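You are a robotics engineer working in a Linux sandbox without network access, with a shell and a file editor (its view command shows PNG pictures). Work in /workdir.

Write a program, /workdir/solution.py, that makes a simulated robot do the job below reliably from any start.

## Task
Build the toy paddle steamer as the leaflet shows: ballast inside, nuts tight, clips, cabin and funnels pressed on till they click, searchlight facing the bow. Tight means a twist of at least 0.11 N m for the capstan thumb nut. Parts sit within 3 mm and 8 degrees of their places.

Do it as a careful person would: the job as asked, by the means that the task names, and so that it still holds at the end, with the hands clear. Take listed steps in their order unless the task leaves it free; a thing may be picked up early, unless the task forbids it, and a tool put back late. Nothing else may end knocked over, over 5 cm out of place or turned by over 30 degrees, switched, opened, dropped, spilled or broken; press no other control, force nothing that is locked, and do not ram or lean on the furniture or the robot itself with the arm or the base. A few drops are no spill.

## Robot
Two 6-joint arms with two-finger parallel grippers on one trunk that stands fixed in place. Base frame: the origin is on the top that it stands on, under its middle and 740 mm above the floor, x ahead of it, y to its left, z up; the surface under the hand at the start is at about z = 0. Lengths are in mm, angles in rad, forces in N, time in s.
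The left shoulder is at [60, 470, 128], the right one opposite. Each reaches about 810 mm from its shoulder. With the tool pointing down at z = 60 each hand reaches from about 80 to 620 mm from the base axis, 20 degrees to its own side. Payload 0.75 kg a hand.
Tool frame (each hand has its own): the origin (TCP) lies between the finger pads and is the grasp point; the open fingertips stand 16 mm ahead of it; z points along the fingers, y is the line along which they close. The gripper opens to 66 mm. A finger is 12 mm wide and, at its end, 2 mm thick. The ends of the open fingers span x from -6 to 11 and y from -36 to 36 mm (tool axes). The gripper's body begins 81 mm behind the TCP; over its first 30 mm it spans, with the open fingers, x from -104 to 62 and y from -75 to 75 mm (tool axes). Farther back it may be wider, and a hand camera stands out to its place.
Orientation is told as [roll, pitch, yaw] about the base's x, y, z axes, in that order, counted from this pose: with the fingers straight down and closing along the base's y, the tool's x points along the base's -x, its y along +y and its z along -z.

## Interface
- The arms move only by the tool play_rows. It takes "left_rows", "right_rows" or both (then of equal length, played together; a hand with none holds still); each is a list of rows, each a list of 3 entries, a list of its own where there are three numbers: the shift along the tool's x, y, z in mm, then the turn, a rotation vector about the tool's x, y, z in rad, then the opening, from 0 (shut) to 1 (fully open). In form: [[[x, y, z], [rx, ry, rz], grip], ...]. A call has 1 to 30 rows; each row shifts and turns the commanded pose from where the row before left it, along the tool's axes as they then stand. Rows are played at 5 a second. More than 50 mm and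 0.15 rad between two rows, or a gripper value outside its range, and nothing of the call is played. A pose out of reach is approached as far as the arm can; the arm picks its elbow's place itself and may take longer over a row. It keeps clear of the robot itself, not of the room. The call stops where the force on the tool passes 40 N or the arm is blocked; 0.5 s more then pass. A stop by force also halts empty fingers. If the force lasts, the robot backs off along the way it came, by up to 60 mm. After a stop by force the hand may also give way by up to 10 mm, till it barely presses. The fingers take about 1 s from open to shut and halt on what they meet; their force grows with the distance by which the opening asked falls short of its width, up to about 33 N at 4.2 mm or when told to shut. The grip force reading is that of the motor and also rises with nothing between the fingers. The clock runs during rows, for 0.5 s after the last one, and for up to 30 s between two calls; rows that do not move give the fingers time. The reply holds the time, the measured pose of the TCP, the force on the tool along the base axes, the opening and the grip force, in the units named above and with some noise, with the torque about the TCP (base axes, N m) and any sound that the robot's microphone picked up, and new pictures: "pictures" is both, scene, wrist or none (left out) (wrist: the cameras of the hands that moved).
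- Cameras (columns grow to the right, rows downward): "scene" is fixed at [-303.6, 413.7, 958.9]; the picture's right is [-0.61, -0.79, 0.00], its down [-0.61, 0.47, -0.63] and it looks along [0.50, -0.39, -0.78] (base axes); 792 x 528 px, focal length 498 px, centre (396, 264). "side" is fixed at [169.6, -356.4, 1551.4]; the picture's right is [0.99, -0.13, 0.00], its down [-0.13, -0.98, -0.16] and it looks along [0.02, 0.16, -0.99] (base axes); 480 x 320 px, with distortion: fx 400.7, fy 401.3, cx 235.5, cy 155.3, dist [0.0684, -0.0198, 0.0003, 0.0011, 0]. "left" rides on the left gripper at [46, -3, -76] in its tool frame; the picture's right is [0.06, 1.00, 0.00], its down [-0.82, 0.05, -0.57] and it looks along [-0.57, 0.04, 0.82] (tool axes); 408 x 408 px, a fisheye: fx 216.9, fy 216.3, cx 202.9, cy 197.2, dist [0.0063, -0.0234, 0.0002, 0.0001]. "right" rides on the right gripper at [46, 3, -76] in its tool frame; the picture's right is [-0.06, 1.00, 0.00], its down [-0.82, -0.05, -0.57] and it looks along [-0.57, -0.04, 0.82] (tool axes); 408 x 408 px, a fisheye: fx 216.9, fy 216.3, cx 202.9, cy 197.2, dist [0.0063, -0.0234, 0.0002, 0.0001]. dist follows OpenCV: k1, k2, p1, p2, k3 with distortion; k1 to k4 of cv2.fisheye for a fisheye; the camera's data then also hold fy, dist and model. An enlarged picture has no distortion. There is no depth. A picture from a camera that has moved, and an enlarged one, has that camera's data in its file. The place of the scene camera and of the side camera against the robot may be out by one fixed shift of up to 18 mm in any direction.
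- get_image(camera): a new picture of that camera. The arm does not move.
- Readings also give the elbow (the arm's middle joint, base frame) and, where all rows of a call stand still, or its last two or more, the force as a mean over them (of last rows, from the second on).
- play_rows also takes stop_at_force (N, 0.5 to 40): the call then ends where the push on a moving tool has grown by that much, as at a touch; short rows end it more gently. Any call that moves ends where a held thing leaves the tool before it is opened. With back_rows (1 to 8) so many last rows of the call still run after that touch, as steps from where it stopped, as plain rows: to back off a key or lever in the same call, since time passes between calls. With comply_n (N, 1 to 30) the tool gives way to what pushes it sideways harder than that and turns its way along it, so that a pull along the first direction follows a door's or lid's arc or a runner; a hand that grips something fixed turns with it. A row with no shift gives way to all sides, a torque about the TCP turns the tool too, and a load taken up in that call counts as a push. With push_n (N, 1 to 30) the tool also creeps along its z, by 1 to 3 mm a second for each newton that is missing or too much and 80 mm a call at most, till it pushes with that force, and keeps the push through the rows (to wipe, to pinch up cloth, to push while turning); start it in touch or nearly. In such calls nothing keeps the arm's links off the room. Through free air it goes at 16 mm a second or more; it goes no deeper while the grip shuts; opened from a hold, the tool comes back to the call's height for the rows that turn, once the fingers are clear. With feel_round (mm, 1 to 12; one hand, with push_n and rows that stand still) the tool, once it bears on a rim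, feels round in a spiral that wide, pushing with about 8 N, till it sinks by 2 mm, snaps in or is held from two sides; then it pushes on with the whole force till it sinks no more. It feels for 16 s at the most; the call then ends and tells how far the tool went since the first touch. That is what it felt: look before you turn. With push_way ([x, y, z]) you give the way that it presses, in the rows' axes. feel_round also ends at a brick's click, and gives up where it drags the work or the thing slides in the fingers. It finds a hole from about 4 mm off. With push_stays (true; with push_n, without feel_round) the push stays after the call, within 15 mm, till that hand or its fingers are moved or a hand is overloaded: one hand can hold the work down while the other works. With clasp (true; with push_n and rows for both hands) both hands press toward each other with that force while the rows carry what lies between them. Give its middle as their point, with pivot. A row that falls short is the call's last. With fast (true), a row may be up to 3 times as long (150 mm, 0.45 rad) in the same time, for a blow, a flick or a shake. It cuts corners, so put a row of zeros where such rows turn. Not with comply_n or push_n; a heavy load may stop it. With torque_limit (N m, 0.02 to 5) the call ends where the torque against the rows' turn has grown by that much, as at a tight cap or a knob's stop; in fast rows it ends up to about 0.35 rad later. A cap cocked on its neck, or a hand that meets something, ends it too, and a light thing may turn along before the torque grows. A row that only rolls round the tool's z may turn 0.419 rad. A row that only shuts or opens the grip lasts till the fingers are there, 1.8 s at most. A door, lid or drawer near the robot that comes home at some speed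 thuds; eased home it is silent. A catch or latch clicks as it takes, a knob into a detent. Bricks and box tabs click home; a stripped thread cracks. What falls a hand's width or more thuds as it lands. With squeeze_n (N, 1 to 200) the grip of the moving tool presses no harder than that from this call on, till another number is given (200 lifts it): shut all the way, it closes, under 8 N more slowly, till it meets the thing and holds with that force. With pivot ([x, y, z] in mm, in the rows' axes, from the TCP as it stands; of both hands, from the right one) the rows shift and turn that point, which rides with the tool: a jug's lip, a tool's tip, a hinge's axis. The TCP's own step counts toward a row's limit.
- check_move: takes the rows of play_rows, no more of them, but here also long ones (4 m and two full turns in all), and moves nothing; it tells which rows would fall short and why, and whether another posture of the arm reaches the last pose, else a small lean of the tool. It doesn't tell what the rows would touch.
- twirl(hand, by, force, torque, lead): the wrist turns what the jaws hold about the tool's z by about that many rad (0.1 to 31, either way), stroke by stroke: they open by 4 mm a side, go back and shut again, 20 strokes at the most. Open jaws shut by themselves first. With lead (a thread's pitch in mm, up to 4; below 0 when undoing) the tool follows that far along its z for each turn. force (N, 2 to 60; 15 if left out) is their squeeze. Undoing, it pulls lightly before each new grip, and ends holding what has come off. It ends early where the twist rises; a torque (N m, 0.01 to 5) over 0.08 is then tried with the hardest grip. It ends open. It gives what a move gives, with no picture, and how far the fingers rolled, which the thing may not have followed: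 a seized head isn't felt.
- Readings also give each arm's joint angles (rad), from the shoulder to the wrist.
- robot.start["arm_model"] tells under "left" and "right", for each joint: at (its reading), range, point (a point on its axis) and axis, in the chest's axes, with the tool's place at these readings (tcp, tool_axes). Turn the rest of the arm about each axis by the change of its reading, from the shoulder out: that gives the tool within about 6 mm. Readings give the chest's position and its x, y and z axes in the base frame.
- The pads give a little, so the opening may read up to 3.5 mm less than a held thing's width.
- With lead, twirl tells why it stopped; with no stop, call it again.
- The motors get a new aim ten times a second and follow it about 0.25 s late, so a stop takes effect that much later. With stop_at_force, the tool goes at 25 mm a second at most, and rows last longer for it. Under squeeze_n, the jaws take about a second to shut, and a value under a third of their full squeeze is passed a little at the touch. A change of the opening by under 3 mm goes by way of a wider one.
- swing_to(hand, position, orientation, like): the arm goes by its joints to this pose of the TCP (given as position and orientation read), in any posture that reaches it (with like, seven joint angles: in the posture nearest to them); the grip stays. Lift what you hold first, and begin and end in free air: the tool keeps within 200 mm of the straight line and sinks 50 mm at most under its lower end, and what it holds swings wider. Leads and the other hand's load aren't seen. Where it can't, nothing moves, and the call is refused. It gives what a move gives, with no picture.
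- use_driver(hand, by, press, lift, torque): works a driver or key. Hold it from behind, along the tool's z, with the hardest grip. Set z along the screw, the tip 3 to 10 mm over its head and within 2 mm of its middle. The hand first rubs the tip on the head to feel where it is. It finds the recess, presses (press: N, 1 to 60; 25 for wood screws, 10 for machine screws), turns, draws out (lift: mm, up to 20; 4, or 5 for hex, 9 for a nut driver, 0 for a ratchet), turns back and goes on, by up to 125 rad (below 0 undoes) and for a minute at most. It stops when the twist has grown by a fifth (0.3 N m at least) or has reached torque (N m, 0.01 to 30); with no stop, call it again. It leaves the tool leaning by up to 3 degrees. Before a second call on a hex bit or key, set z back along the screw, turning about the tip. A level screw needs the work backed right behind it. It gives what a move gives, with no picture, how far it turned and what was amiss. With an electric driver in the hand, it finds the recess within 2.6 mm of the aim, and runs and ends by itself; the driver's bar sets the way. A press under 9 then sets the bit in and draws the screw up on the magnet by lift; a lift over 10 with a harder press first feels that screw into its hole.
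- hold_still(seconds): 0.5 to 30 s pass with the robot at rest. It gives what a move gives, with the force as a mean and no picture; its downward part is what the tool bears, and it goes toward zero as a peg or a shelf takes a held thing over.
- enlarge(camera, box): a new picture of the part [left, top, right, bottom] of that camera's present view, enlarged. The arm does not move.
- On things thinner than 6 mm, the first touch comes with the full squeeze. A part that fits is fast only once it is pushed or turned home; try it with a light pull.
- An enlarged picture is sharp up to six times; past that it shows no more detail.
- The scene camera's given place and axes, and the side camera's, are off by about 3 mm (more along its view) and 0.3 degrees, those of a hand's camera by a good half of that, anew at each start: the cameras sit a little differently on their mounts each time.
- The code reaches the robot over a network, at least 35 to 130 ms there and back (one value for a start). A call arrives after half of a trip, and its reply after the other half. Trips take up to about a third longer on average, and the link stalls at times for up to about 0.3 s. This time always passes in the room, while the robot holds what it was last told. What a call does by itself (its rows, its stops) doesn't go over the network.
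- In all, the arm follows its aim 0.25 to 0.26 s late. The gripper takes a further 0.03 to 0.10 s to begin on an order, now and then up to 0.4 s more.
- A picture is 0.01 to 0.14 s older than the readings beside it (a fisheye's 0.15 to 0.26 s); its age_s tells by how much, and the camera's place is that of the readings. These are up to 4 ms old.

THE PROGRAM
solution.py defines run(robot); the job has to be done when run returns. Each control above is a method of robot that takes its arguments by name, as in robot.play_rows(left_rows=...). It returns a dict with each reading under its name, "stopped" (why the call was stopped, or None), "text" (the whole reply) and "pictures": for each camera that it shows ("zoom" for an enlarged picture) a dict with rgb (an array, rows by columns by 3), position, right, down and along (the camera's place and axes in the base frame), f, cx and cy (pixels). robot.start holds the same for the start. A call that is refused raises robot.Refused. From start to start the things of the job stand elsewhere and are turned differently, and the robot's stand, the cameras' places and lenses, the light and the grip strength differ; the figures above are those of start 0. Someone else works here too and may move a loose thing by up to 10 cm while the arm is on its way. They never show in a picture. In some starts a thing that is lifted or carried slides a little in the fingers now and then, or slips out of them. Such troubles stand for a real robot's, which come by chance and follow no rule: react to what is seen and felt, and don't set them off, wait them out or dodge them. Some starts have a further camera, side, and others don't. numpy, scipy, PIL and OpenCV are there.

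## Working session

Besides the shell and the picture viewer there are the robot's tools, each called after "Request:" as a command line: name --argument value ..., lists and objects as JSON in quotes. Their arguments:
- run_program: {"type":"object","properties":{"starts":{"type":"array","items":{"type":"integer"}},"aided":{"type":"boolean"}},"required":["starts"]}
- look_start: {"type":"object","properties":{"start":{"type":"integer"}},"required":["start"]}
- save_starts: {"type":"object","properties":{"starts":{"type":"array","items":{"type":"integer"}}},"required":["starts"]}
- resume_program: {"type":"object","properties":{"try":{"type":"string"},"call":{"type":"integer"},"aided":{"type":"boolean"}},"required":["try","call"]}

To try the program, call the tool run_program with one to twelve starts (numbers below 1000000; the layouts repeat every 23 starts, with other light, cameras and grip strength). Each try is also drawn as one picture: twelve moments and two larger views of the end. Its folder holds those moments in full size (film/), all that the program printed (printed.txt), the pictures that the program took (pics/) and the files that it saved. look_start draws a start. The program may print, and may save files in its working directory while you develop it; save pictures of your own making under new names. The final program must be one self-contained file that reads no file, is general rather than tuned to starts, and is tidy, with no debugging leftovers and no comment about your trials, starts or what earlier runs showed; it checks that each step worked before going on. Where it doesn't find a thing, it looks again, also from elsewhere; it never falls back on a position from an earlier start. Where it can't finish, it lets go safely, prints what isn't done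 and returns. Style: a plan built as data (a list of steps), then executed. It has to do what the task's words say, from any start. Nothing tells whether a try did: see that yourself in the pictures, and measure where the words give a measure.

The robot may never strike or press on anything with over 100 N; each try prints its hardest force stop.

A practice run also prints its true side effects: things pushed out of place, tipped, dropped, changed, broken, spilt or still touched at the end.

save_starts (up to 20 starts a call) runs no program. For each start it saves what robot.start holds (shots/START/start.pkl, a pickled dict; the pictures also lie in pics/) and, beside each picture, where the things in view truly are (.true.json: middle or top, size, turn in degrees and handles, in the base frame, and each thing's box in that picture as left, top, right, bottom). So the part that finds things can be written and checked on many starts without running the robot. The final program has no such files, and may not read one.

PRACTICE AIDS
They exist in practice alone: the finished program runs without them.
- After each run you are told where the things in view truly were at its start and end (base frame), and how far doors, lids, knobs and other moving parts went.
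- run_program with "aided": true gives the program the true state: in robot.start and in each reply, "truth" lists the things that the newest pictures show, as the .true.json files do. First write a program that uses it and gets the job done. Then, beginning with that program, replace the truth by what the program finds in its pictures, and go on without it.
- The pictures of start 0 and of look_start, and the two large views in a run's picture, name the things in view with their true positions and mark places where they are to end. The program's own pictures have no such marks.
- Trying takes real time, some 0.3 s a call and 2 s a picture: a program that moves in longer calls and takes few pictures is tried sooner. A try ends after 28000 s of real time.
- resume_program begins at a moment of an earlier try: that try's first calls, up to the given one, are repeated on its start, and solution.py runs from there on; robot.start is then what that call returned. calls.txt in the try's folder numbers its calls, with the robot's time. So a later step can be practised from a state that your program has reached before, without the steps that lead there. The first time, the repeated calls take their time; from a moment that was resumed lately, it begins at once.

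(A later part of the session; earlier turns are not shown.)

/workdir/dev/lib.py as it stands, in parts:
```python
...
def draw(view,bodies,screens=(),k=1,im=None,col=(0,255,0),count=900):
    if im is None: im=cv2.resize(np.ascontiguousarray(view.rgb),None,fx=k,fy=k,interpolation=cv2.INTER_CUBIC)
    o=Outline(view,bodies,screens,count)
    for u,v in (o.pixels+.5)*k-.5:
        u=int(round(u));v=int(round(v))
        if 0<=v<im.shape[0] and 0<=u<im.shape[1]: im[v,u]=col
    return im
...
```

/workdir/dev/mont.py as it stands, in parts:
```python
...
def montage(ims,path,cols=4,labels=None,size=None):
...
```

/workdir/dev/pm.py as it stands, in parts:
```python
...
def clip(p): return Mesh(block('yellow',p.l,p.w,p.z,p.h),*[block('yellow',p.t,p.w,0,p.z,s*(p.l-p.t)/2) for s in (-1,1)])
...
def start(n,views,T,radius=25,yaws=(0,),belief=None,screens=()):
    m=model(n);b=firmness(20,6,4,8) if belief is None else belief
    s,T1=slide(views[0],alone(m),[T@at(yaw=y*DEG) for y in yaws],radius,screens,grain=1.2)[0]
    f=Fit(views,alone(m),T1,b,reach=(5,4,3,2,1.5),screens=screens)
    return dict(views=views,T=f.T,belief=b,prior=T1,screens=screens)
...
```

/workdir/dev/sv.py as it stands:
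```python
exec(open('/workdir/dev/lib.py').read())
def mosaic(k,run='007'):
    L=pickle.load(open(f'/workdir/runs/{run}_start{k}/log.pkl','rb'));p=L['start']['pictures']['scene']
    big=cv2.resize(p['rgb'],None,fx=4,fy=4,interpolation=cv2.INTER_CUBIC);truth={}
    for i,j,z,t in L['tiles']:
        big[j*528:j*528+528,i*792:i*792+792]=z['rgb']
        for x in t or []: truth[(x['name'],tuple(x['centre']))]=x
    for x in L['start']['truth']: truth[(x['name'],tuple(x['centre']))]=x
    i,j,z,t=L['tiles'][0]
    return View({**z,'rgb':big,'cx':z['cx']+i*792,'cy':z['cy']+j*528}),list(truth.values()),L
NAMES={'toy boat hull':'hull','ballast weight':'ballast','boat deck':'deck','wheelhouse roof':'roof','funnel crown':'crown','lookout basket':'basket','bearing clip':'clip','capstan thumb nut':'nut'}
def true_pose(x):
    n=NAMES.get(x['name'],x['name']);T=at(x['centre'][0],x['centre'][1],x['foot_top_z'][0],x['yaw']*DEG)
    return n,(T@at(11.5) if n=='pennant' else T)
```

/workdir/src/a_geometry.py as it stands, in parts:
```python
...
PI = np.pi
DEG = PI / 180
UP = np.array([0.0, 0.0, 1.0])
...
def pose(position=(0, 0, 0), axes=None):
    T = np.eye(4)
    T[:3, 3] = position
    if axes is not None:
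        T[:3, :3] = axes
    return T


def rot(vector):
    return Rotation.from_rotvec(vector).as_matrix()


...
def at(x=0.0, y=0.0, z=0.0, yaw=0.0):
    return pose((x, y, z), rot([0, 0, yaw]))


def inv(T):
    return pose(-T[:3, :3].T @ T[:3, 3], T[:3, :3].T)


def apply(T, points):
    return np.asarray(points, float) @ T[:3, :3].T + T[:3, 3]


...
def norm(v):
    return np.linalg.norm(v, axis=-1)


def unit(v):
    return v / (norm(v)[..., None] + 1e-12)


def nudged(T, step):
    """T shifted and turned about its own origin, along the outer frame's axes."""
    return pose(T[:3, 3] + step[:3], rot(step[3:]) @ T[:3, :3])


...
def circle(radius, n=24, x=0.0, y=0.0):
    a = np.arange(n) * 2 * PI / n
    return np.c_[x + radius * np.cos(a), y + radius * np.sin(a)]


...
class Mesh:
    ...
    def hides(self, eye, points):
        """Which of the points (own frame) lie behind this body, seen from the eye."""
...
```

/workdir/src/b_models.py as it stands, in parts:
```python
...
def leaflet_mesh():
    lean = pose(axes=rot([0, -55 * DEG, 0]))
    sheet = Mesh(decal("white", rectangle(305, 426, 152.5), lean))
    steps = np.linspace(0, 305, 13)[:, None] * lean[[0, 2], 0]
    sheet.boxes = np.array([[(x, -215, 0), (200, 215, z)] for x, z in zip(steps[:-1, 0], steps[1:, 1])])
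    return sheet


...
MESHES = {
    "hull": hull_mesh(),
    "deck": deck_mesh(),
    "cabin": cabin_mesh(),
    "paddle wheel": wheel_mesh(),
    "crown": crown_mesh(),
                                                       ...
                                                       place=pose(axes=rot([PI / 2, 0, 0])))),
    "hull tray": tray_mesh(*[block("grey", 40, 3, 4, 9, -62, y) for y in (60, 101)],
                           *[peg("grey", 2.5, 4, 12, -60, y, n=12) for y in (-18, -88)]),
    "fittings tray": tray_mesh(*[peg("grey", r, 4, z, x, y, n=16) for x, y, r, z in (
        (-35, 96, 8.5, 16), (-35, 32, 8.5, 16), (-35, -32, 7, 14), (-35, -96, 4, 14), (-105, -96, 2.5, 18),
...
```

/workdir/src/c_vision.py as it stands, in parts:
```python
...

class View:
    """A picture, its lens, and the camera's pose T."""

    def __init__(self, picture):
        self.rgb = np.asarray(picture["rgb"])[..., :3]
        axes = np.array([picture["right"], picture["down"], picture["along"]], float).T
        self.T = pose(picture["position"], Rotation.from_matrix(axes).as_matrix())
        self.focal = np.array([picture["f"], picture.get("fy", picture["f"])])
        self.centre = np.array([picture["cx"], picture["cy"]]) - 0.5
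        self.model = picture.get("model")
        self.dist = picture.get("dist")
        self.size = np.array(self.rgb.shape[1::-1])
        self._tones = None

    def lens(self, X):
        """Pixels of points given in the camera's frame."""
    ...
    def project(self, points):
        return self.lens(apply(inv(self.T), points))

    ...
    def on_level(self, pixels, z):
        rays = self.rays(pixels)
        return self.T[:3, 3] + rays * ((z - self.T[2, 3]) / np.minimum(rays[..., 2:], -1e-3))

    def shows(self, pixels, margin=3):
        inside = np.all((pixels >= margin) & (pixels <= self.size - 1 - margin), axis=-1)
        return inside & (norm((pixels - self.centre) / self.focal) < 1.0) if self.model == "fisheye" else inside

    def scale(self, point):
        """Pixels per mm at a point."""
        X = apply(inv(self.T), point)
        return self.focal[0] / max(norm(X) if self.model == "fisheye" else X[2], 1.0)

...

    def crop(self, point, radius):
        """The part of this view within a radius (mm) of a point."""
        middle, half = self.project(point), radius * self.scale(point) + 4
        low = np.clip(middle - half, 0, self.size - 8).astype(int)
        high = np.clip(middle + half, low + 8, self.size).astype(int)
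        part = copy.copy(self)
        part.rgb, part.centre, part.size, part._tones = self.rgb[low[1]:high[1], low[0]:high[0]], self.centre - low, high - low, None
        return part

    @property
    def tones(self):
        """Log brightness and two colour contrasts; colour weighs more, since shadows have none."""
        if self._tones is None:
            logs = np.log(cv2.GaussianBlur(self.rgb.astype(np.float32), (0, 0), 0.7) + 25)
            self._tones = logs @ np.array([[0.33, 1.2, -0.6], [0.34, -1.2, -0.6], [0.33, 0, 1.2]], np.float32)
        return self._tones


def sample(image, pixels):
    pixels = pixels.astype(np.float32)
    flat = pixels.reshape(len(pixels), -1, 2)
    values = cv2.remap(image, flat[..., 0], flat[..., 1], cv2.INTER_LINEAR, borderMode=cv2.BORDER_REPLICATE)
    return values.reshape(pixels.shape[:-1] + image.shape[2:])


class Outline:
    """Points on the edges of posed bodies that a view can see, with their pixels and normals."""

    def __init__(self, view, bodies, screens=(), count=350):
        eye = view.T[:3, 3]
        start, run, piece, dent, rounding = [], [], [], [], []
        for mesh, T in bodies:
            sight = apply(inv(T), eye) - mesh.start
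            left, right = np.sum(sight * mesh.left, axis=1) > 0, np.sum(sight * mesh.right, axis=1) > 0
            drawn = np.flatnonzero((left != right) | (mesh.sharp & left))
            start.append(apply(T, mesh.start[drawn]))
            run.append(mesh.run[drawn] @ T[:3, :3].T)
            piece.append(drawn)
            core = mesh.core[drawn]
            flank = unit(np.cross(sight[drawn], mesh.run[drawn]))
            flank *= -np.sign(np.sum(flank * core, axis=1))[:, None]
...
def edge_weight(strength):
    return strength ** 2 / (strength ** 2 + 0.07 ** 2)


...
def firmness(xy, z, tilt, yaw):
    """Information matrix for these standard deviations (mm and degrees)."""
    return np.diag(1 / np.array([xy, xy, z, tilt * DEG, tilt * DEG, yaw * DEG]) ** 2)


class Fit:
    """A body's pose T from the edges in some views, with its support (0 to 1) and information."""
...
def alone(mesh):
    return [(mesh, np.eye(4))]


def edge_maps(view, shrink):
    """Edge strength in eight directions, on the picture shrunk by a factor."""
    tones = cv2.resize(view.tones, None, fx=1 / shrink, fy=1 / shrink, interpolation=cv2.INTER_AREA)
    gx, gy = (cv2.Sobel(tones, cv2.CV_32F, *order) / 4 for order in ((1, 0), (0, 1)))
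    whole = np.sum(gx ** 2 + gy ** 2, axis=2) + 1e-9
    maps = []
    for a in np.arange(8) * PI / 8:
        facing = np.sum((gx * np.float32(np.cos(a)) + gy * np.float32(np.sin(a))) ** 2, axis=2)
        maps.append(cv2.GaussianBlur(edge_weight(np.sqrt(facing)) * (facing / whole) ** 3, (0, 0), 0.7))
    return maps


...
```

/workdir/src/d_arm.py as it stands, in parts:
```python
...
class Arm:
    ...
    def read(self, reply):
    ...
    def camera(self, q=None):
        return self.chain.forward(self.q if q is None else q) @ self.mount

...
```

```bash
cd /workdir; python3 - <<'E'
s=open('src/c_vision.py').read()
s=s.replace('''    def __init__(self, picture):
        self.rgb = np.asarray(picture["rgb"])[..., :3]
''','''    def __init__(self, picture, wood=None):
        self.rgb, self.wood = np.asarray(picture["rgb"])[..., :3], wood
''')
s=s.replace('''        self._tones = None

    def lens''','''        self.cache = {}

    def lens''')
i=s.index('    def crop(self');j=s.index('def sample(')
s=s[:i]+'''    def crop(self, point, radius):
        """The part of this view within a radius (mm) of a point."""
        middle, half = self.project(point), 1.15 * radius * self.scale(point) + 4
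        low = np.clip(middle - half, 0, self.size - 16).astype(int)
        high = np.clip(middle + half, low + 16, self.size).astype(int)
        part = copy.copy(self)
        part.rgb, part.centre, part.size, part.cache = self.rgb[low[1]:high[1], low[0]:high[0]], self.centre - low, high - low, {}
        return part

    def shrunk(self, factor):
        if factor < 1.2:
            return self
        small = copy.copy(self)
        small.size, small.cache = np.maximum(np.round(self.size / factor).astype(int), 8), {}
        small.rgb = cv2.resize(self.rgb, tuple(small.size.tolist()), interpolation=cv2.INTER_AREA)
        ratio = small.size / self.size
        small.focal, small.centre = self.focal * ratio, (self.centre + 0.5) * ratio - 0.5
        return small

    def mixed(self, name, floor, mixture):
        if name not in self.cache:
            logs = np.log(cv2.GaussianBlur(self.rgb.astype(np.float32), (0, 0), 0.7) + floor)
            self.cache[name] = logs @ np.array(mixture, np.float32)
        return self.cache[name]

    @property
    def tones(self):
        """Log brightness and two colour contrasts for edges; colour weighs more, since shadows have none."""
        return self.mixed("tones", 25, [[0.33, 1.2, -0.6], [0.34, -1.2, -0.6], [0.33, 0, 1.2]])

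    @property
    def colours(self):
        """Log brightness, log red over green, log blue over green."""
        return self.mixed("colours", 4, [[0.33, 1, 0], [0.34, -1, -1], [0.33, 0, 1]])

    def paint(self, name):
        """How well each pixel fits a paint, from 0 to 1."""
        if name not in self.cache:
            low, high = np.float32(np.transpose(PAINTS[name]) + self.wood)
            off = np.maximum(np.maximum(low - self.colours, self.colours - high), 0)
            self.cache[name] = np.exp(-(off ** 2) @ np.float32([50, 500, 250]))
        return self.cache[name]

    def balance(self):
        """Take the table's wood as the colour reference of this camera."""
        small = self.shrunk(self.size[0] / 400)
        pixels = small.project(TABLE.reshape(-1, 3)[::7])
        colours = sample(small.colours, pixels[small.shows(pixels)][:, None])[:, 0]
        warmth = colours[:, 1] - colours[:, 2]
        colours = colours[warmth > np.percentile(warmth, 85) - 0.15]
        self.wood = np.median(colours, axis=0)
        return self.wood


'''+s[j:]
s=s.replace('''class View:
''','''TABLE = np.stack(np.meshgrid(np.arange(0.0, 730, 5), np.arange(-700.0, 701, 5), [0.0], indexing="ij"), axis=-1)[:, :, 0]
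PAINTS = {   # ranges of View.colours, counted from the table's wood
    "wood": [(-0.5, 0.3), (-0.04, 0.07), (-0.12, 0.06)],
    "tan": [(-0.3, 0.45), (-0.09, 0.05), (-0.22, 0.06)],
    "grey": [(-0.6, 0.15), (-0.19, -0.09), (0.17, 0.33)],
    "white": [(-0.45, 1.0), (-0.18, -0.05), (0.12, 0.32)],
    "steel": [(-0.9, 0.7), (-0.19, -0.02), (0.08, 0.32)],
    "lens": [(-0.5, 1.0), (-0.2, 0.0), (-0.15, 0.32)],
    "glass": [(-0.5, 0.6), (-0.5, -0.22), (0.28, 0.6)],
    "black": [(-4.0, -0.45), (-0.22, 0.02), (0.05, 0.4)],
    "hole": [(-4.0, 0.3), (-0.5, 0.2), (-0.4, 0.7)],
    "blue": [(-2.0, 0.1), (-1.0, -0.25), (0.38, 1.2)],
    "red": [(-2.0, 0.2), (0.28, 2.0), (-0.15, 0.4)],
    "orange": [(-0.8, 0.4), (0.18, 0.7), (-1.2, -0.14)],
    "brown": [(-1.3, -0.2), (0.07, 0.4), (-0.4, 0.06)],
    "yellow": [(-1.2, 0.4), (-0.1, 0.2), (-2.5, -0.3)],
    "green": [(-2.0, 0.1), (-1.5, -0.25), (-0.6, 0.05)],
}


class View:
''',1)
i=s.index('def edge_maps')
s=s[:i]+'''def edge_maps(view):
    """Edge strength in eight directions."""
    if "edges" not in view.cache:
        gx, gy = (cv2.Sobel(view.tones, cv2.CV_32F, *order) / 4 for order in ((1, 0), (0, 1)))
        xx, xy, yy = (np.sum(a * b, axis=2) for a, b in ((gx, gx), (gx, gy), (gy, gy)))
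        view.cache["edges"] = maps = []
        for c, s in np.float32(circle(1, 16)[:8]):
            facing = np.maximum(c * c * xx + 2 * c * s * xy + s * s * yy, 0)
            maps.append(cv2.GaussianBlur(edge_weight(np.sqrt(facing)) * (facing / (xx + yy + 1e-9)) ** 3, (0, 0), 0.7))
    return view.cache["edges"]


def facing_spots(view, mesh, T, count):
    """Points on a body's faces that are turned to the camera, with their paints."""
    sight = unit(apply(inv(T), view.T[:3, 3]) - mesh.spots)
    chosen = np.flatnonzero(np.sum(sight * mesh.spot_normals, axis=1) > np.linspace(0, 7, len(sight)) % 1)[:count]
    return apply(T, mesh.spots[chosen]), mesh.spot_paint[chosen]


def in_sight(view, points, screens):
    seen = view.shows(view.project(points), 1)
    for mesh, T in screens:
        back = inv(T)
        seen[seen] = ~mesh.hides(apply(back, view.T[:3, 3]), apply(back, points[seen]))
    return seen


def paint_match(view, mesh, T, screens=()):
    """How well the picture shows the body's paints, and which share of the body is in sight."""
    points, paints = facing_spots(view, mesh, T, 80)
    seen = in_sight(view, points, screens)
    if not seen.any():
        return 0.0, 0.0
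    pixels, paints = view.project(points[seen]), paints[seen]
    total = sum(sample(view.paint(name), pixels[paints == name][:, None]).sum() for name in set(paints))
    return float(total / len(pixels)), float(seen.mean())


def slide(view, mesh, poses, radius, peaks=1, rivals=1):
    """Slide poses level by up to radius (mm). For each peak of edge and paint match, the best (score, pose)."""
    middle, grain = apply(poses[0], mesh.middle), max(mesh.radius / 25, 0.8)
    view = view.crop(middle, radius + mesh.radius).shrunk(grain * view.scale(middle))
    r = int(min(radius * view.scale(middle), 100)) + 1
    maps = dict(enumerate(edge_maps(view)), **{name: view.paint(name) for name in set(mesh.spot_paint)})
    maps = {key: np.pad(image, 2 * r) for key, image in maps.items()}

    def mean_shifted(keys, pixels):
        inside = view.shows(pixels, -r)
        cells = np.round(pixels[inside]).astype(int) + r
        return sum((maps[key][v:v + 2 * r + 1, u:u + 2 * r + 1] for key, (u, v) in zip(keys[inside], cells)),
                   np.zeros((2 * r + 1, 2 * r + 1), np.float32)) / max(len(cells), 0.6 * len(pixels), 8)

    wide = copy.copy(view)
    wide.centre, wide.size = view.centre + r, view.size + 2 * r
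    scores = []
    for T in poses:
        outline = Outline(wide, [(mesh, T)], count=120)
        bins = np.round(np.arctan2(outline.normals[:, 1], outline.normals[:, 0]) * 8 / PI).astype(int) % 8
        points, paints = facing_spots(view, mesh, T, 40)
        scores.append(mean_shifted(bins, outline.pixels - r) * mean_shifted(paints, view.project(points)))
    scores, found = np.array(scores), []
    near = int(0.5 * mesh.radius * view.scale(middle)) + 1
    for _ in range(peaks):
        v, u = np.unravel_index(np.argmax(scores.max(axis=0)), scores.shape[1:])
        low = np.maximum([v - near, u - near], 0)
        patch, rank = scores[:, low[0]:v + near + 1, low[1]:u + near + 1], []
        best = patch.max(axis=(1, 2))
        tops = np.flatnonzero((best >= np.roll(best, 1)) & (best >= np.roll(best, -1)))
        for k in tops[np.argsort(-best[tops])][:rivals]:
            moved = (low + np.unravel_index(np.argmax(patch[k]), patch[k].shape))[::-1] - r
            centre = apply(poses[k], mesh.middle)
            shift = view.on_level(view.project(centre) + moved, centre[2]) - centre
            rank.append((float(best[k]), pose(poses[k][:3, 3] + shift, poses[k][:3, :3])))
        found.append(rank)
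        patch[:] = 0
    return found
'''
open('src/c_vision.py','w').write(s)
E
cat > dev/s1.py <<'E'
exec(open('/workdir/dev/sv.py').read())
import time
ims=[]
for k in (0,1,2,7):
    v,t,L=mosaic(k);print(v.balance())
    s=v.shrunk(4);out=np.zeros(s.rgb.shape)
    for n,c in dict(wood=(90,70,40),grey=(100,100,100),white=(150,150,150),glass=(0,255,255),black=(120,0,160),blue=(0,0,255),red=(255,0,0),orange=(255,128,0),brown=(0,128,128),yellow=(255,255,0),green=(0,255,0)).items():
        out+=s.paint(n)[...,None]*np.array(c)
    ims.append(np.clip(out,0,255).astype(np.uint8))
montage(ims,'/tmp/a.png',2)
E
python3 dev/s1.py
```

```text
[ 4.91  0.17 -0.24]
[ 5.05  0.14 -0.24]
[ 5.02  0.15 -0.24]
[ 5.02  0.16 -0.21]
```

View /tmp/a.png

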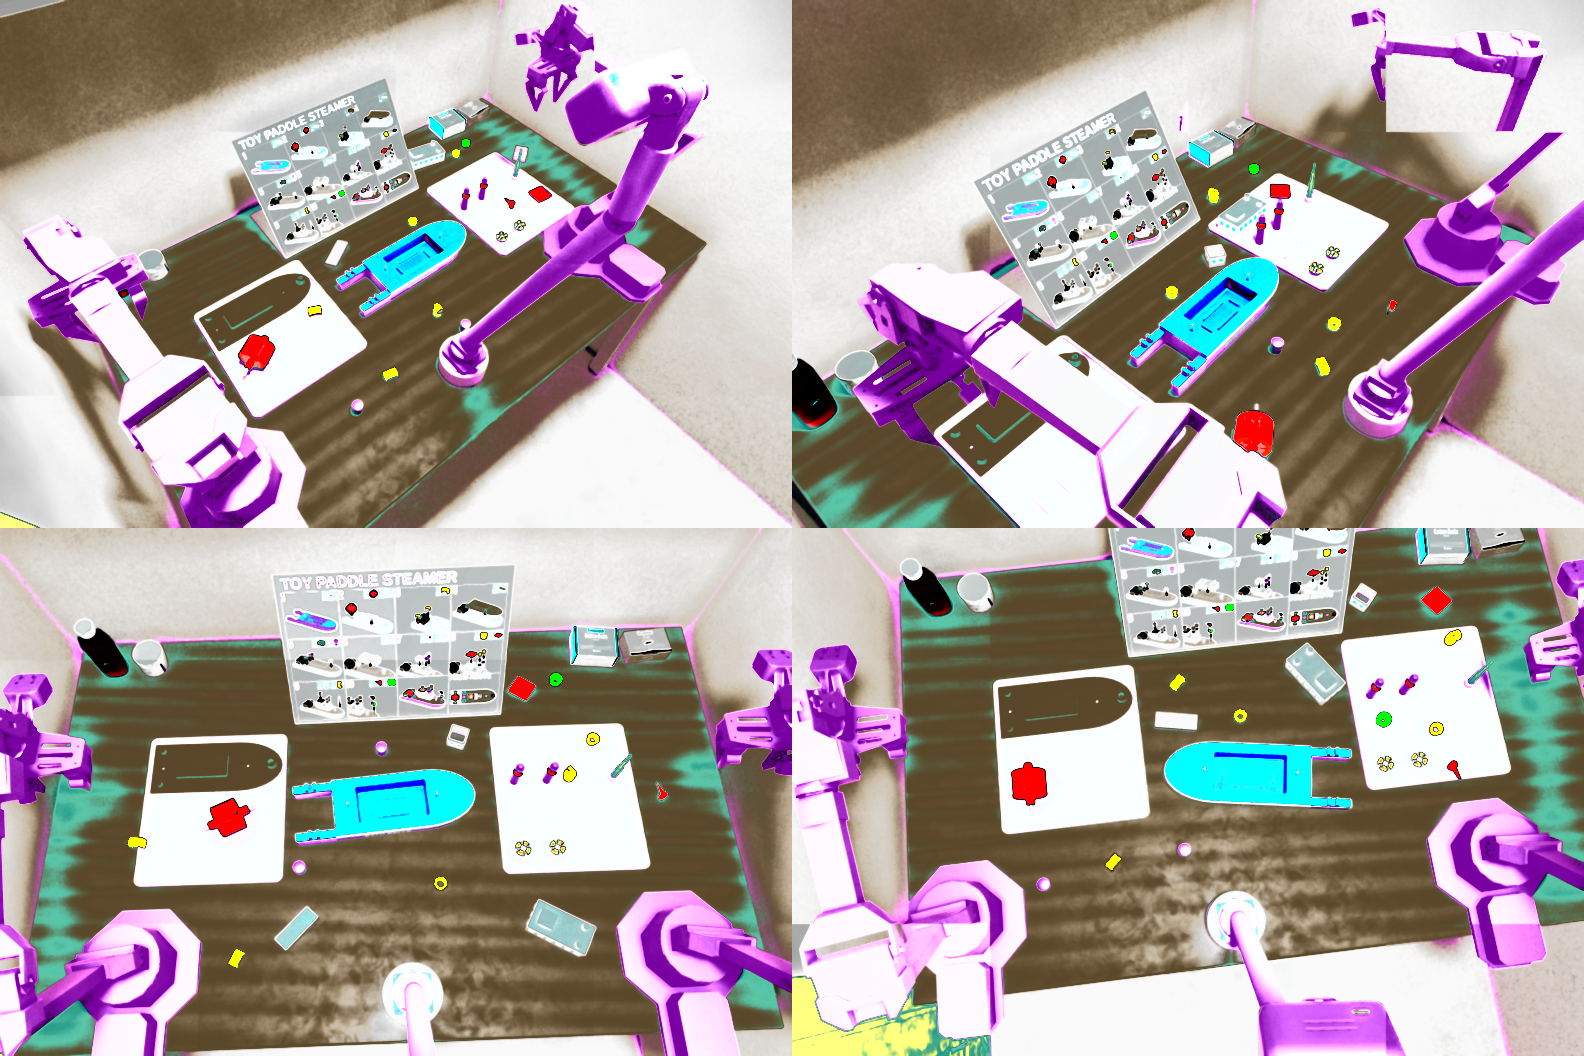

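```bash
cd /workdir; python3 - <<'E'
exec(open('dev/sv.py').read())
from scipy.optimize import least_squares
C={0:[(232,141),(385,79),(284,259),(418,187)],1:[(974-792,185),(1145-792,91),(1056-792,330),(1201-792,228)],2:[(271,567-528),(514,565-528),(295,724-528),(501,714-528)]}
for k,c in C.items():
    v=View(pickle.load(open(f'shots/{k}/start.pkl','rb'))['pictures']['scene'])
    def f(p):
        T=at(p[0],p[1],0,p[2])@pose(axes=rot([0,-p[3],0]))
        return (v.project(apply(T,[[p[4],p[5],0],[p[4],-p[5],0],[0,p[5],0],[0,-p[5],0]]))-c).ravel()
    r=least_squares(f,[500,0,0,1,300,210]);print(r.x,r.x[3]/DEG,np.abs(r.fun).max())
E
cat > src/e_search.py <<'E'


# ---------------------------------------------------------------- finding things in pictures

class Thing:
    """Something on the table at pose T. A fitted part also has its place in the boat's frame."""

    def __init__(self, name, T, score=1.0):
        self.name, self.mesh, self.T, self.score = name, MESHES[name], T, score
        self.place = None

    @property
    def body(self):
        return self.mesh, self.T

    @property
    def middle(self):
        return apply(self.T, self.mesh.middle)


def floor_level(point, things):
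    for thing in things:
        if thing.name.endswith("tray") and np.all(np.abs(apply(inv(thing.T), point)[:2]) < (151, 136)):
            return 4.0
    return 0.0


def turnings(name):
    """Upright attitudes of a kind of thing that look different."""
    order = KINDS[name].order
    if name in ("leaflet", "hull tray", "fittings tray"):
        return [at(yaw=a * DEG) for a in range(-20, 21, 5)]
    return [at(yaw=a * DEG) for a in np.arange(0, 360 / order, 7.5)] if order else [at()]


def places_to_try(view, name, things, screens, region):
    """Points at the height of the thing's middle round which the picture shows its paint."""
    kind, mesh = KINDS[name], MESHES[name]
    grid = TABLE.reshape(-1, 3) + mesh.middle[2] * UP
    if region is not None:
        grid = grid[norm(grid[:, :2] - region[0][:2]) < region[1]]
    grid = grid[view.shows(view.project(grid), 0)]
    if not len(grid):
        return grid
    small = view.cache.setdefault("small", view.shrunk(np.median([view.scale(p) for p in grid[::97]]) / 0.7))
    pixels, scale = small.project(grid), small.scale(np.median(grid, axis=0))
    paint = small.paint(kind.paint)
    if kind.paint == "black":
        size = 2 * int(22 * scale) + 1
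        paint = paint - cv2.morphologyEx(paint, cv2.MORPH_OPEN, np.ones((size, size)))
    if kind.paint == "tan":
        size = 2 * int(90 * scale) + 1
        paint = paint * np.minimum(3 * cv2.blur(small.paint("grey"), (size, size)), 1)
    size = 2 * int(np.ptp(mesh.points, axis=0).min() / 4 * scale) + 1
    grid = grid[sample(cv2.blur(paint, (size, size)), pixels[:, None])[:, 0] > 0.4]
    if kind.paint in ("white", "steel"):
        size = 2 * int(mesh.radius / 2 * scale) + 1
        grid = grid[sample(cv2.blur(sum(edge_maps(small)), (size, size)), small.project(grid)[:, None])[:, 0] > 0.12]
    return grid[in_sight(view, grid, screens)]


def judge(view, name, T, screens, belief=firmness(8, 2, 1.5, 8)):
    """Fit a guess to the picture; the thing's score tells how well edges and paint agree."""
    mesh = MESHES[name]
    middle, grain = apply(T, mesh.middle), max(mesh.radius / 25, 0.8)
    part = view.crop(middle, mesh.radius + 4 * grain).shrunk(view.scale(middle) * grain / 2.5)
    fit = Fit([part], alone(mesh), T, belief, screens=screens, reach=(2.5 * grain, grain), count=200)
    paint, share = paint_match(part, mesh, fit.T, screens)
    return Thing(name, fit.T, min(fit.support, 1.0) * paint * min(share / 0.6, 1.0))


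def hunt(view, name, things, screens=(), region=None, attitudes=None):
    """Likely poses of a kind of thing in a view, apart from the things that are known."""
    mesh, found = MESHES[name], []
    screens = list(screens) + [thing.body for thing in things if not thing.name.endswith("tray")]
    seeds = places_to_try(view, name, things, screens, region)
    while len(seeds):
        reach = max(0.09 * norm(seeds[0] - view.T[:3, 3]), mesh.radius)
        near = seeds[norm(seeds - seeds[0]) < 1.6 * reach]
        middle = (near.min(axis=0) + near.max(axis=0)) / 2
        radius = np.abs(near - middle).max() + 0.3 * mesh.radius + 4
        seeds = seeds[norm(seeds - seeds[0]) >= 1.6 * reach]
        poses = []
        for A in attitudes or turnings(name):
            points = apply(A, mesh.points)
            foot = np.r_[apply(A, mesh.middle)[:2], points[:, 2].min()]
            poses.append(at(*middle[:2], floor_level(middle, things) + KINDS[name].perch) @ at(*-foot) @ A)
        for rank in slide(view, mesh, poses, radius, peaks=2 if radius > mesh.radius else 1, rivals=3):
            tried = [judge(view, name, T, screens) for score, T in rank if score > max(0.1, 0.7 * rank[0][0])]
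            found += sorted(tried, key=lambda thing: -thing.score)[:1]
    return sorted(found, key=lambda thing: -thing.score)
E
cat >> src/b_models.py <<'E'


class Kind:
    """How a kind of thing is told (paint; order of its symmetry about z, 0 if round) and how it is gripped."""

    def __init__(self, paint, order, count=1, perch=0.0):
        self.paint, self.order, self.count, self.perch = paint, order, count, perch


KINDS = {
    "hull": Kind("blue", 1),
    "leaflet": Kind("white", 1),
    "hull tray": Kind("grey", 1),
    "fittings tray": Kind("grey", 1),
    "deck": Kind("tan", 1),
    "cabin": Kind("white", 1),
    "paddle wheel": Kind("red", 2),
    "funnel": Kind("red", 0, 2),
    "wheelhouse": Kind("white", 4),
    "roof": Kind("red", 4),
    "ballast": Kind("steel", 2),
    "mast": Kind("brown", 0),
    "searchlight": Kind("yellow", 1),
    "clip": Kind("yellow", 2, 2),
    "crown": Kind("yellow", 8, 2),
    "nut": Kind("black", 0, 2),
    "basket": Kind("green", 0),
    "life ring": Kind("orange", 0, 2, perch=7.0),
    "pennant": Kind("red", 1),
}
E
sed -i 's/"yellow": \[(-1.2, 0.4), (-0.1, 0.2)/"yellow": [(-1.2, 0.4), (-0.1, 0.16)/; s/"brown": \[(-1.3, -0.2)/"brown": [(-1.3, -0.3)/' src/c_vision.py
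cat > dev/s2.py <<'E'
exec(open('/workdir/dev/sv.py').read())
import time
for k in map(int,sys.argv[1:]):
    v,t,L=mosaic(k);v.balance();things=[];truth=[true_pose(x) for x in t];im=cv2.resize(v.rgb,None,fx=.5,fy=.5,interpolation=cv2.INTER_AREA)
    for name,kind in KINDS.items():
        t0=time.time();reg={'hull':((300,0),200),'leaflet':((600,0),120),'hull tray':((320,330),180),'fittings tray':((320,-400),180)}.get(name)
        f=hunt(v,name,things,region=reg and (np.array(reg[0]),reg[1]));s=''
        for x in f[:kind.count+2]:
            d=min([norm(T[:2,3]-x.T[:2,3]) for n,T in truth if n==name]+[999])
            s+=f' {x.score:.2f}@{x.T[0,3]:.0f},{x.T[1,3]:.0f}'+('*' if d<25 else '')
        print(k,name,f'{time.time()-t0:.1f}s',len(f),s)
        things+=[x for x in f[:kind.count] if x.score>.4]
    for x in things: draw(v.shrunk(2),[x.body],im=im)
    cv2.imwrite(f'/tmp/s{k}.png',im[...,::-1])
E
python3 dev/s2.py 0
```

```text
[496.63 -67.21  -0.     1.07 304.96 214.39] 61.07579992939244 0.8009048896337276
[529.45  14.3   -0.01   1.05 306.85 206.4 ] 60.30451411549842 2.705907506936569
[537.53   5.56  -0.     1.03 307.06 212.07] 58.771427994918014 2.598050742145432
0 hull 0.2s 2  0.65@286,-79* 0.24@277,-209
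0 leaflet 0.3s 1  0.86@494,-68
0 hull tray 0.1s 3  0.47@315,265 0.21@314,536 0.20@187,492
0 fittings tray 0.1s 3  0.66@319,-422 0.65@318,-423 0.22@346,-302Traceback (most recent call last):
  File "/workdir/dev/s2.py", line 7, in <module>
    f=hunt(v,name,things,region=reg and (np.array(reg[0]),reg[1]));s=''
  File "/workdir/src/e_search.py", line 76, in hunt
    seeds = places_to_try(view, name, things, screens, region)
  File "/workdir/src/e_search.py", line 55, in places_to_try
    grid = grid[sample(cv2.blur(paint, (size, size)), pixels[:, None])[:, 0] > 0.4]
                ~~~~~~^^^^^^^^^^^^^^^^^^^^^^^^^^^^^^^^^^^^^^^^^^^^^^^^
  File "/workdir/src/c_vision.py", line 147, in sample
    values = cv2.remap(image, flat[..., 0], flat[..., 1], cv2.INTER_LINEAR, borderMode=cv2.BORDER_REPLICATE)
cv2.error: OpenCV(4.12.0) /io/opencv/modules/imgproc/src/imgwarp.cpp:1713: error: (-215:Assertion failed) dst.cols < SHRT_MAX && dst.rows < SHRT_MAX && src.cols < SHRT_MAX && src.rows < SHRT_MAX in function 'remap'
```

```bash
cd /workdir; python3 - <<'E'
s=open('src/c_vision.py').read()
i=s.index('def sample(');j=s.index('class Outline')
s=s[:i]+'''def sample(image, pixels):
    count = pixels.size // 2
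    rows = np.resize(pixels.astype(np.float32), (count // 256 + 1, 256, 2))
    values = cv2.remap(image, rows[..., 0], rows[..., 1], cv2.INTER_LINEAR, borderMode=cv2.BORDER_REPLICATE)
    return values.reshape((-1,) + image.shape[2:])[:count].reshape(pixels.shape[:-1] + image.shape[2:])


'''+s[j:]
s=s.replace("pixels[small.shows(pixels)][:, None])[:, 0]","pixels[small.shows(pixels)])").replace("pixels[paints == name][:, None]","pixels[paints == name]")
open('src/c_vision.py','w').write(s)
s=open('src/e_search.py').read()
s=s.replace("pixels[:, None])[:, 0]","pixels)").replace("small.project(grid)[:, None])[:, 0]","small.project(grid))")
open('src/e_search.py','w').write(s)
s=open('src/b_models.py').read()
s=s.replace("-55 * DEG","-60 * DEG").replace("(200, 215, z)","(250, 215, z)")
open('src/b_models.py','w').write(s)
s=open('dev/s2.py').read()
s=s.replace("        things+=","""        if name=='hull':
            F=Fit([v.crop(f[0].middle,210).shrunk(1.5)],alone(f[0].mesh),f[0].T,firmness(20,12,.3,3),reach=(8,5,3,2,1.5));print(F.support,F.T[:3,3],truth[0][1][:3,3])
            d=truth[0][1][:3,3]-F.T[:3,3];v.T[:3,3]+=d;v.cache.clear();f[0].T=nudged(F.T,np.r_[d,0,0,0]);f[0].score=1
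        things+=""")
open('dev/s2.py','w').write(s)
E
python3 dev/s2.py 0
```

```text
0 hull 0.2s 2  0.65@286,-79* 0.24@277,-209
0.8801757757461462 [279.94 -73.52  11.37] [275. -75.   0.]
0 leaflet 0.4s 1  0.88@481,-64
0 hull tray 0.1s 3  0.47@305,265 0.26@263,465 0.23@154,485
0 fittings tray 0.1s 3  0.66@308,-416 0.37@379,-416 0.22@405,-316
0 deck 2.4s 38  0.86@392,263* 0.85@392,263* 0.76@391,264*
0 cabin 3.4s 57  0.80@564,-365 0.80@564,-365 0.80@564,-365
0 paddle wheel 0.2s 3  0.69@274,330* 0.17@304,315 0.12@221,-483
0 funnel 0.1s 5  0.88@340,-382 0.87@340,-318 0.24@616,500 0.21@381,-542
0 wheelhouse 1.7s 56  0.52@400,-596* 0.45@500,20 0.40@628,418
0 roof 0.1s 4  0.72@250,-515* 0.16@271,-514* 0.10@266,331
0 ballast 2.5s 63  0.68@497,109 0.65@498,109 0.65@494,113
0 mast 0.2s 9  0.64@341,-512* 0.63@342,-512* 0.33@367,-548
0 searchlight 0.5s 10  0.70@131,-45* 0.41@384,-177 0.40@384,-177
0 clip 0.3s 10  0.91@298,175* 0.83@73,132* 0.42@525,-458 0.36@379,-172
0 crown 0.2s 8  0.84@384,-177* 0.82@524,-454* 0.40@131,-44 0.27@512,-441*
0 nut 0.6s 32  0.38@697,530 0.38@54,227 0.38@697,530 0.37@62,-66
0 basket 0.1s 2  0.71@544,-513* 0.24@532,-500*
0 life ring 0.1s 2  0.57@200,-383* 0.54@201,-319*
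0 pennant 0.3s 5  0.88@268,-423* 0.64@268,-423* 0.20@613,503
```

View /tmp/s0.png

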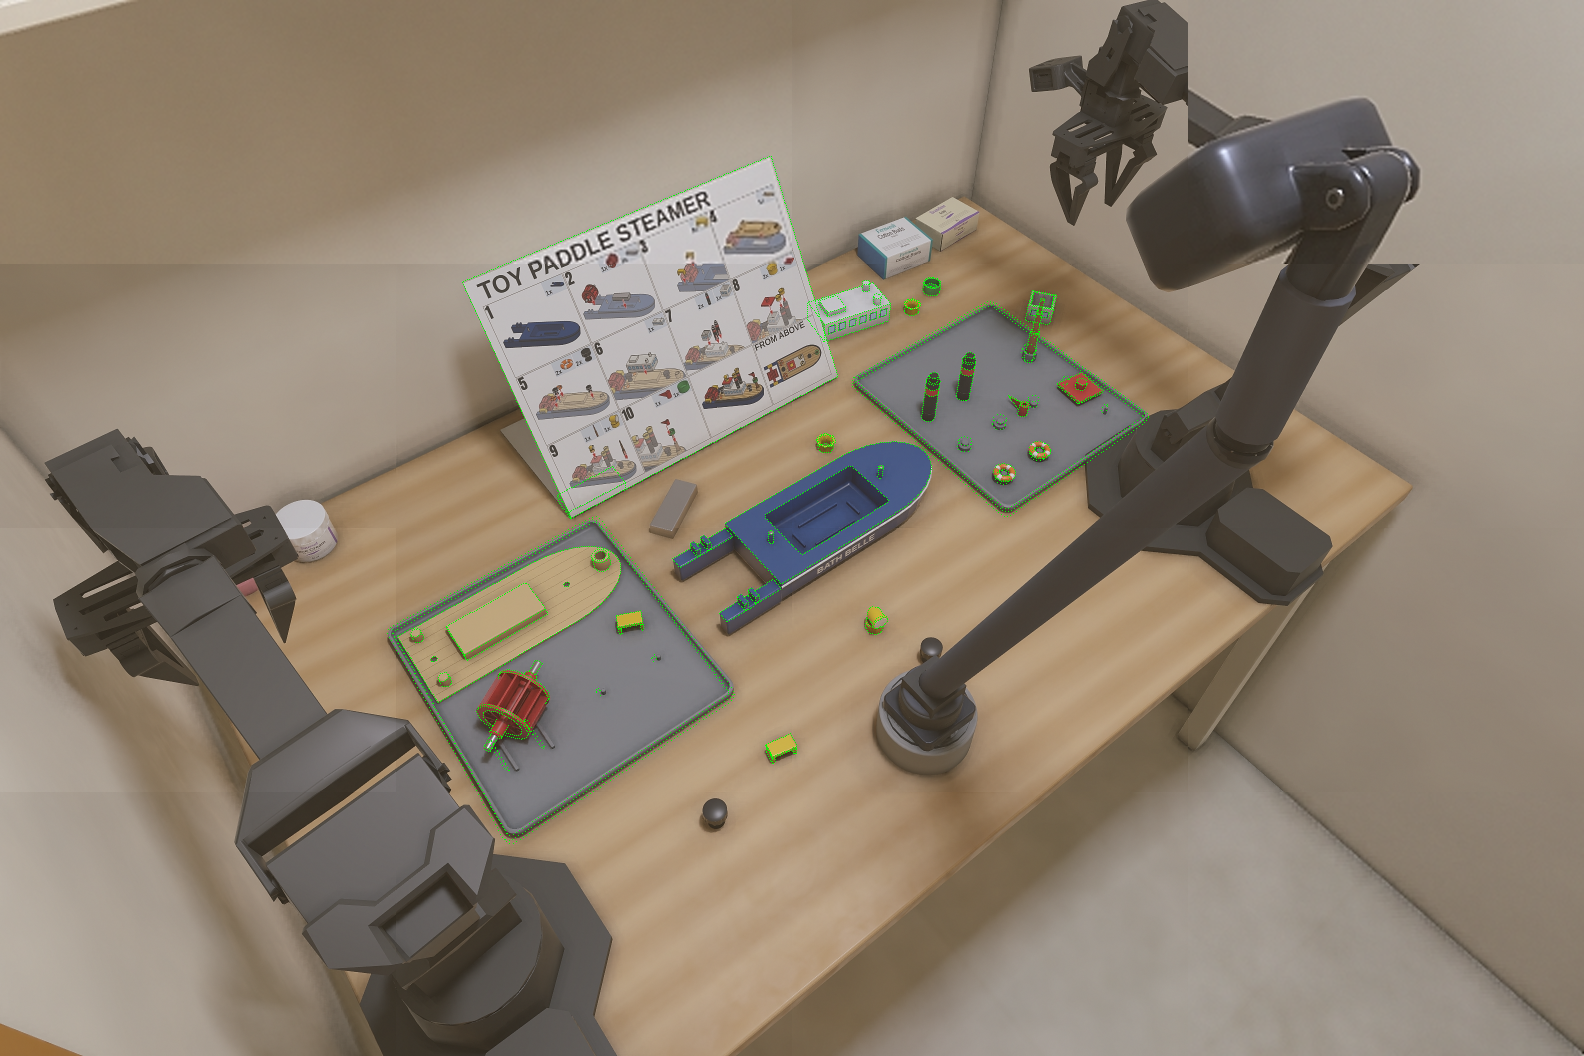

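```bash
cd /workdir; python3 - <<'E'
exec(open('dev/sv.py').read())
ims=[];lab=[]
for r in ('004_start0','005_start0','005_start23'):
    L=pickle.load(open(f'runs/{r}/log.pkl','rb'));print(r,len(L),sorted(set(l[0] for l in L)))
    for i,l in enumerate(L):
        if 'nut' in l[0]: ims.append(l[3]['rgb']);lab.append(f'{r[:3]}{r[9:]} {i} {l[1]}')
montage(ims[:10],'/tmp/a.png',5,lab,size=300)
E
```

```text
004_start0 50 ['ballast', 'ballast_w', 'basket', 'basket_w', 'bear', 'bear_w', 'cabin', 'cabin_w', 'clip', 'clip2', 'clip2_w', 'clip_w', 'crown', 'crown_w', 'deckA', 'deckA_w', 'deckB', 'deckB_w', 'deckC', 'deckC_w', 'funnel', 'funnel_w', 'hullA', 'hullA_w', 'hullB', 'hullB_w', 'mast', 'mast_w', 'nut', 'nut_w', 'pennant', 'pennant_w', 'ring', 'ring_w', 'roof', 'roof_w', 'search', 'search_w', 'stud', 'stud_w', 'well', 'well_w', 'wheel', 'wheel2', 'wheel2_w', 'wheel_w', 'wheelhouse', 'wheelhouse_w']
005_start0 51 ['basket', 'basket_w', 'cabin', 'cabin_w', 'clip', 'clip_w', 'crown', 'crown_w', 'deck', 'deck2', 'deck2_w', 'deck_w', 'fork', 'fork_w', 'funnel', 'funnel_w', 'g0.15_w', 'g0.35_w', 'g0.6_w', 'g0_w', 'hull', 'hull_w', 'leaf', 'leaf_w', 'mast', 'mast_w', 'nut', 'nut_w', 'pennant', 'pennant_w', 'ring', 'ring_w', 'roof', 'roof_w', 'search', 'search_w', 'stern', 'stern_w', 'wheel', 'wheel2', 'wheel2_w', 'wheel_w', 'wheelhouse', 'wheelhouse_w']
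005_start23 51 ['basket', 'basket_w', 'cabin', 'cabin_w', 'clip', 'clip_w', 'crown', 'crown_w', 'deck', 'deck2', 'deck2_w', 'deck_w', 'fork', 'fork_w', 'funnel', 'funnel_w', 'g0.15_w', 'g0.35_w', 'g0.6_w', 'g0_w', 'hull', 'hull_w', 'leaf', 'leaf_w', 'mast', 'mast_w', 'nut', 'nut_w', 'pennant', 'pennant_w', 'ring', 'ring_w', 'roof', 'roof_w', 'search', 'search_w', 'stern', 'stern_w', 'wheel', 'wheel2', 'wheel2_w', 'wheel_w', 'wheelhouse', 'wheelhouse_w']
```

View /tmp/a.png

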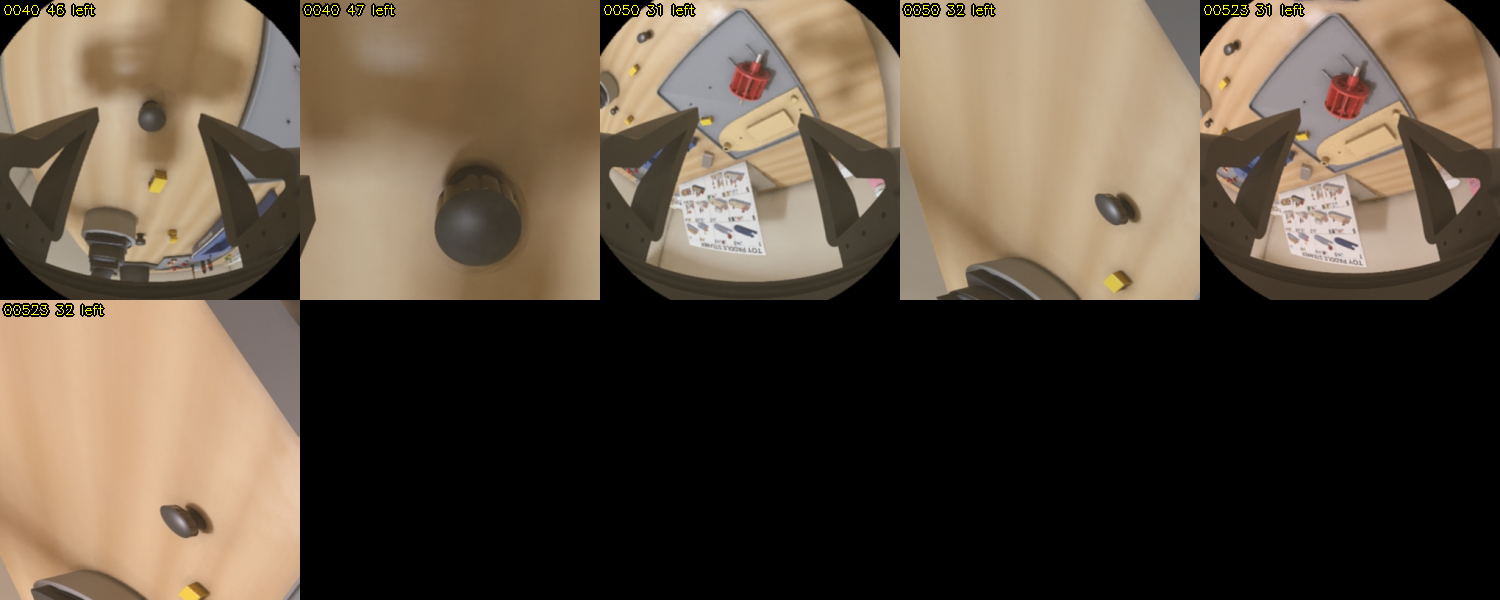

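```bash
cd /workdir; grep -h -A14 "thumb nut" shots/*/pics/*.true.json | tr -d ' \n' | head -c 500; python3 - <<'E'
exec(open('dev/sv.py').read())
ims=[]
L=pickle.load(open(f'runs/004_start0/log.pkl','rb'));ims.append(L[47][3]['rgb'][200:380,150:330])
L=pickle.load(open(f'runs/005_start0/log.pkl','rb'));ims.append(L[32][3]['rgb'][245:325,255:335])
L=pickle.load(open(f'runs/005_start23/log.pkl','rb'));ims.append(L[32][3]['rgb'][260:340,210:290])
v,t,L=mosaic(1);ims.append(v.crop(np.array([195,-10,13.]),20).rgb)
ims=[(255*(cv2.resize(i,(400,400),interpolation=cv2.INTER_CUBIC)/200.).clip(0,1)**.7).astype(np.uint8) for i in ims]
montage(ims,'/tmp/a.png',4)
E
ls pics start0/pics runs/003_start0/pics | head -50
```

```text
{"time_s":0.0,"things":[{"name":"toyboathull","centre":[350.0,21.0,29.0],"size":[340.0,110.0,58.0],"yaw":-87.0,"tilt":0,"foot_top_z":[0.0,58.0],"box":[50,71,317,162]},{"name":"ballastweight","centre":[342.0,421.0,12.0],"size":[80.0,30.0,16.0],"yaw":-79.0,"tilt":0,"foot_top_z":[4.0,20.0],"box":[376,129,411,159]},{"name":"paddlewheel","centre":[102.0,271.0,29.0],"size":[58.0,108.0,58.0],"yaw":-165.0,"tilt":0,"foot_top_z":[0.0,58.0],"box":[329,-16,391,30]},{"name":"boatdeck","centre":[440.0,363.0,1pics:
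a.png
b.png
m1.png

runs/003_start0/pics:
000_left.json
000_left.png
000_right.json
000_right.png
000_scene.json
000_scene.png
000_side.json
000_side.png
081_right.json
081_right.png
082_zoom.json
082_zoom.png
083_zoom.json
083_zoom.png
084_zoom.json
084_zoom.png

start0/pics:
000_left.json
000_left.png
000_right.json
000_right.png
000_scene.json
000_scene.png
000_side.json
000_side.png
```

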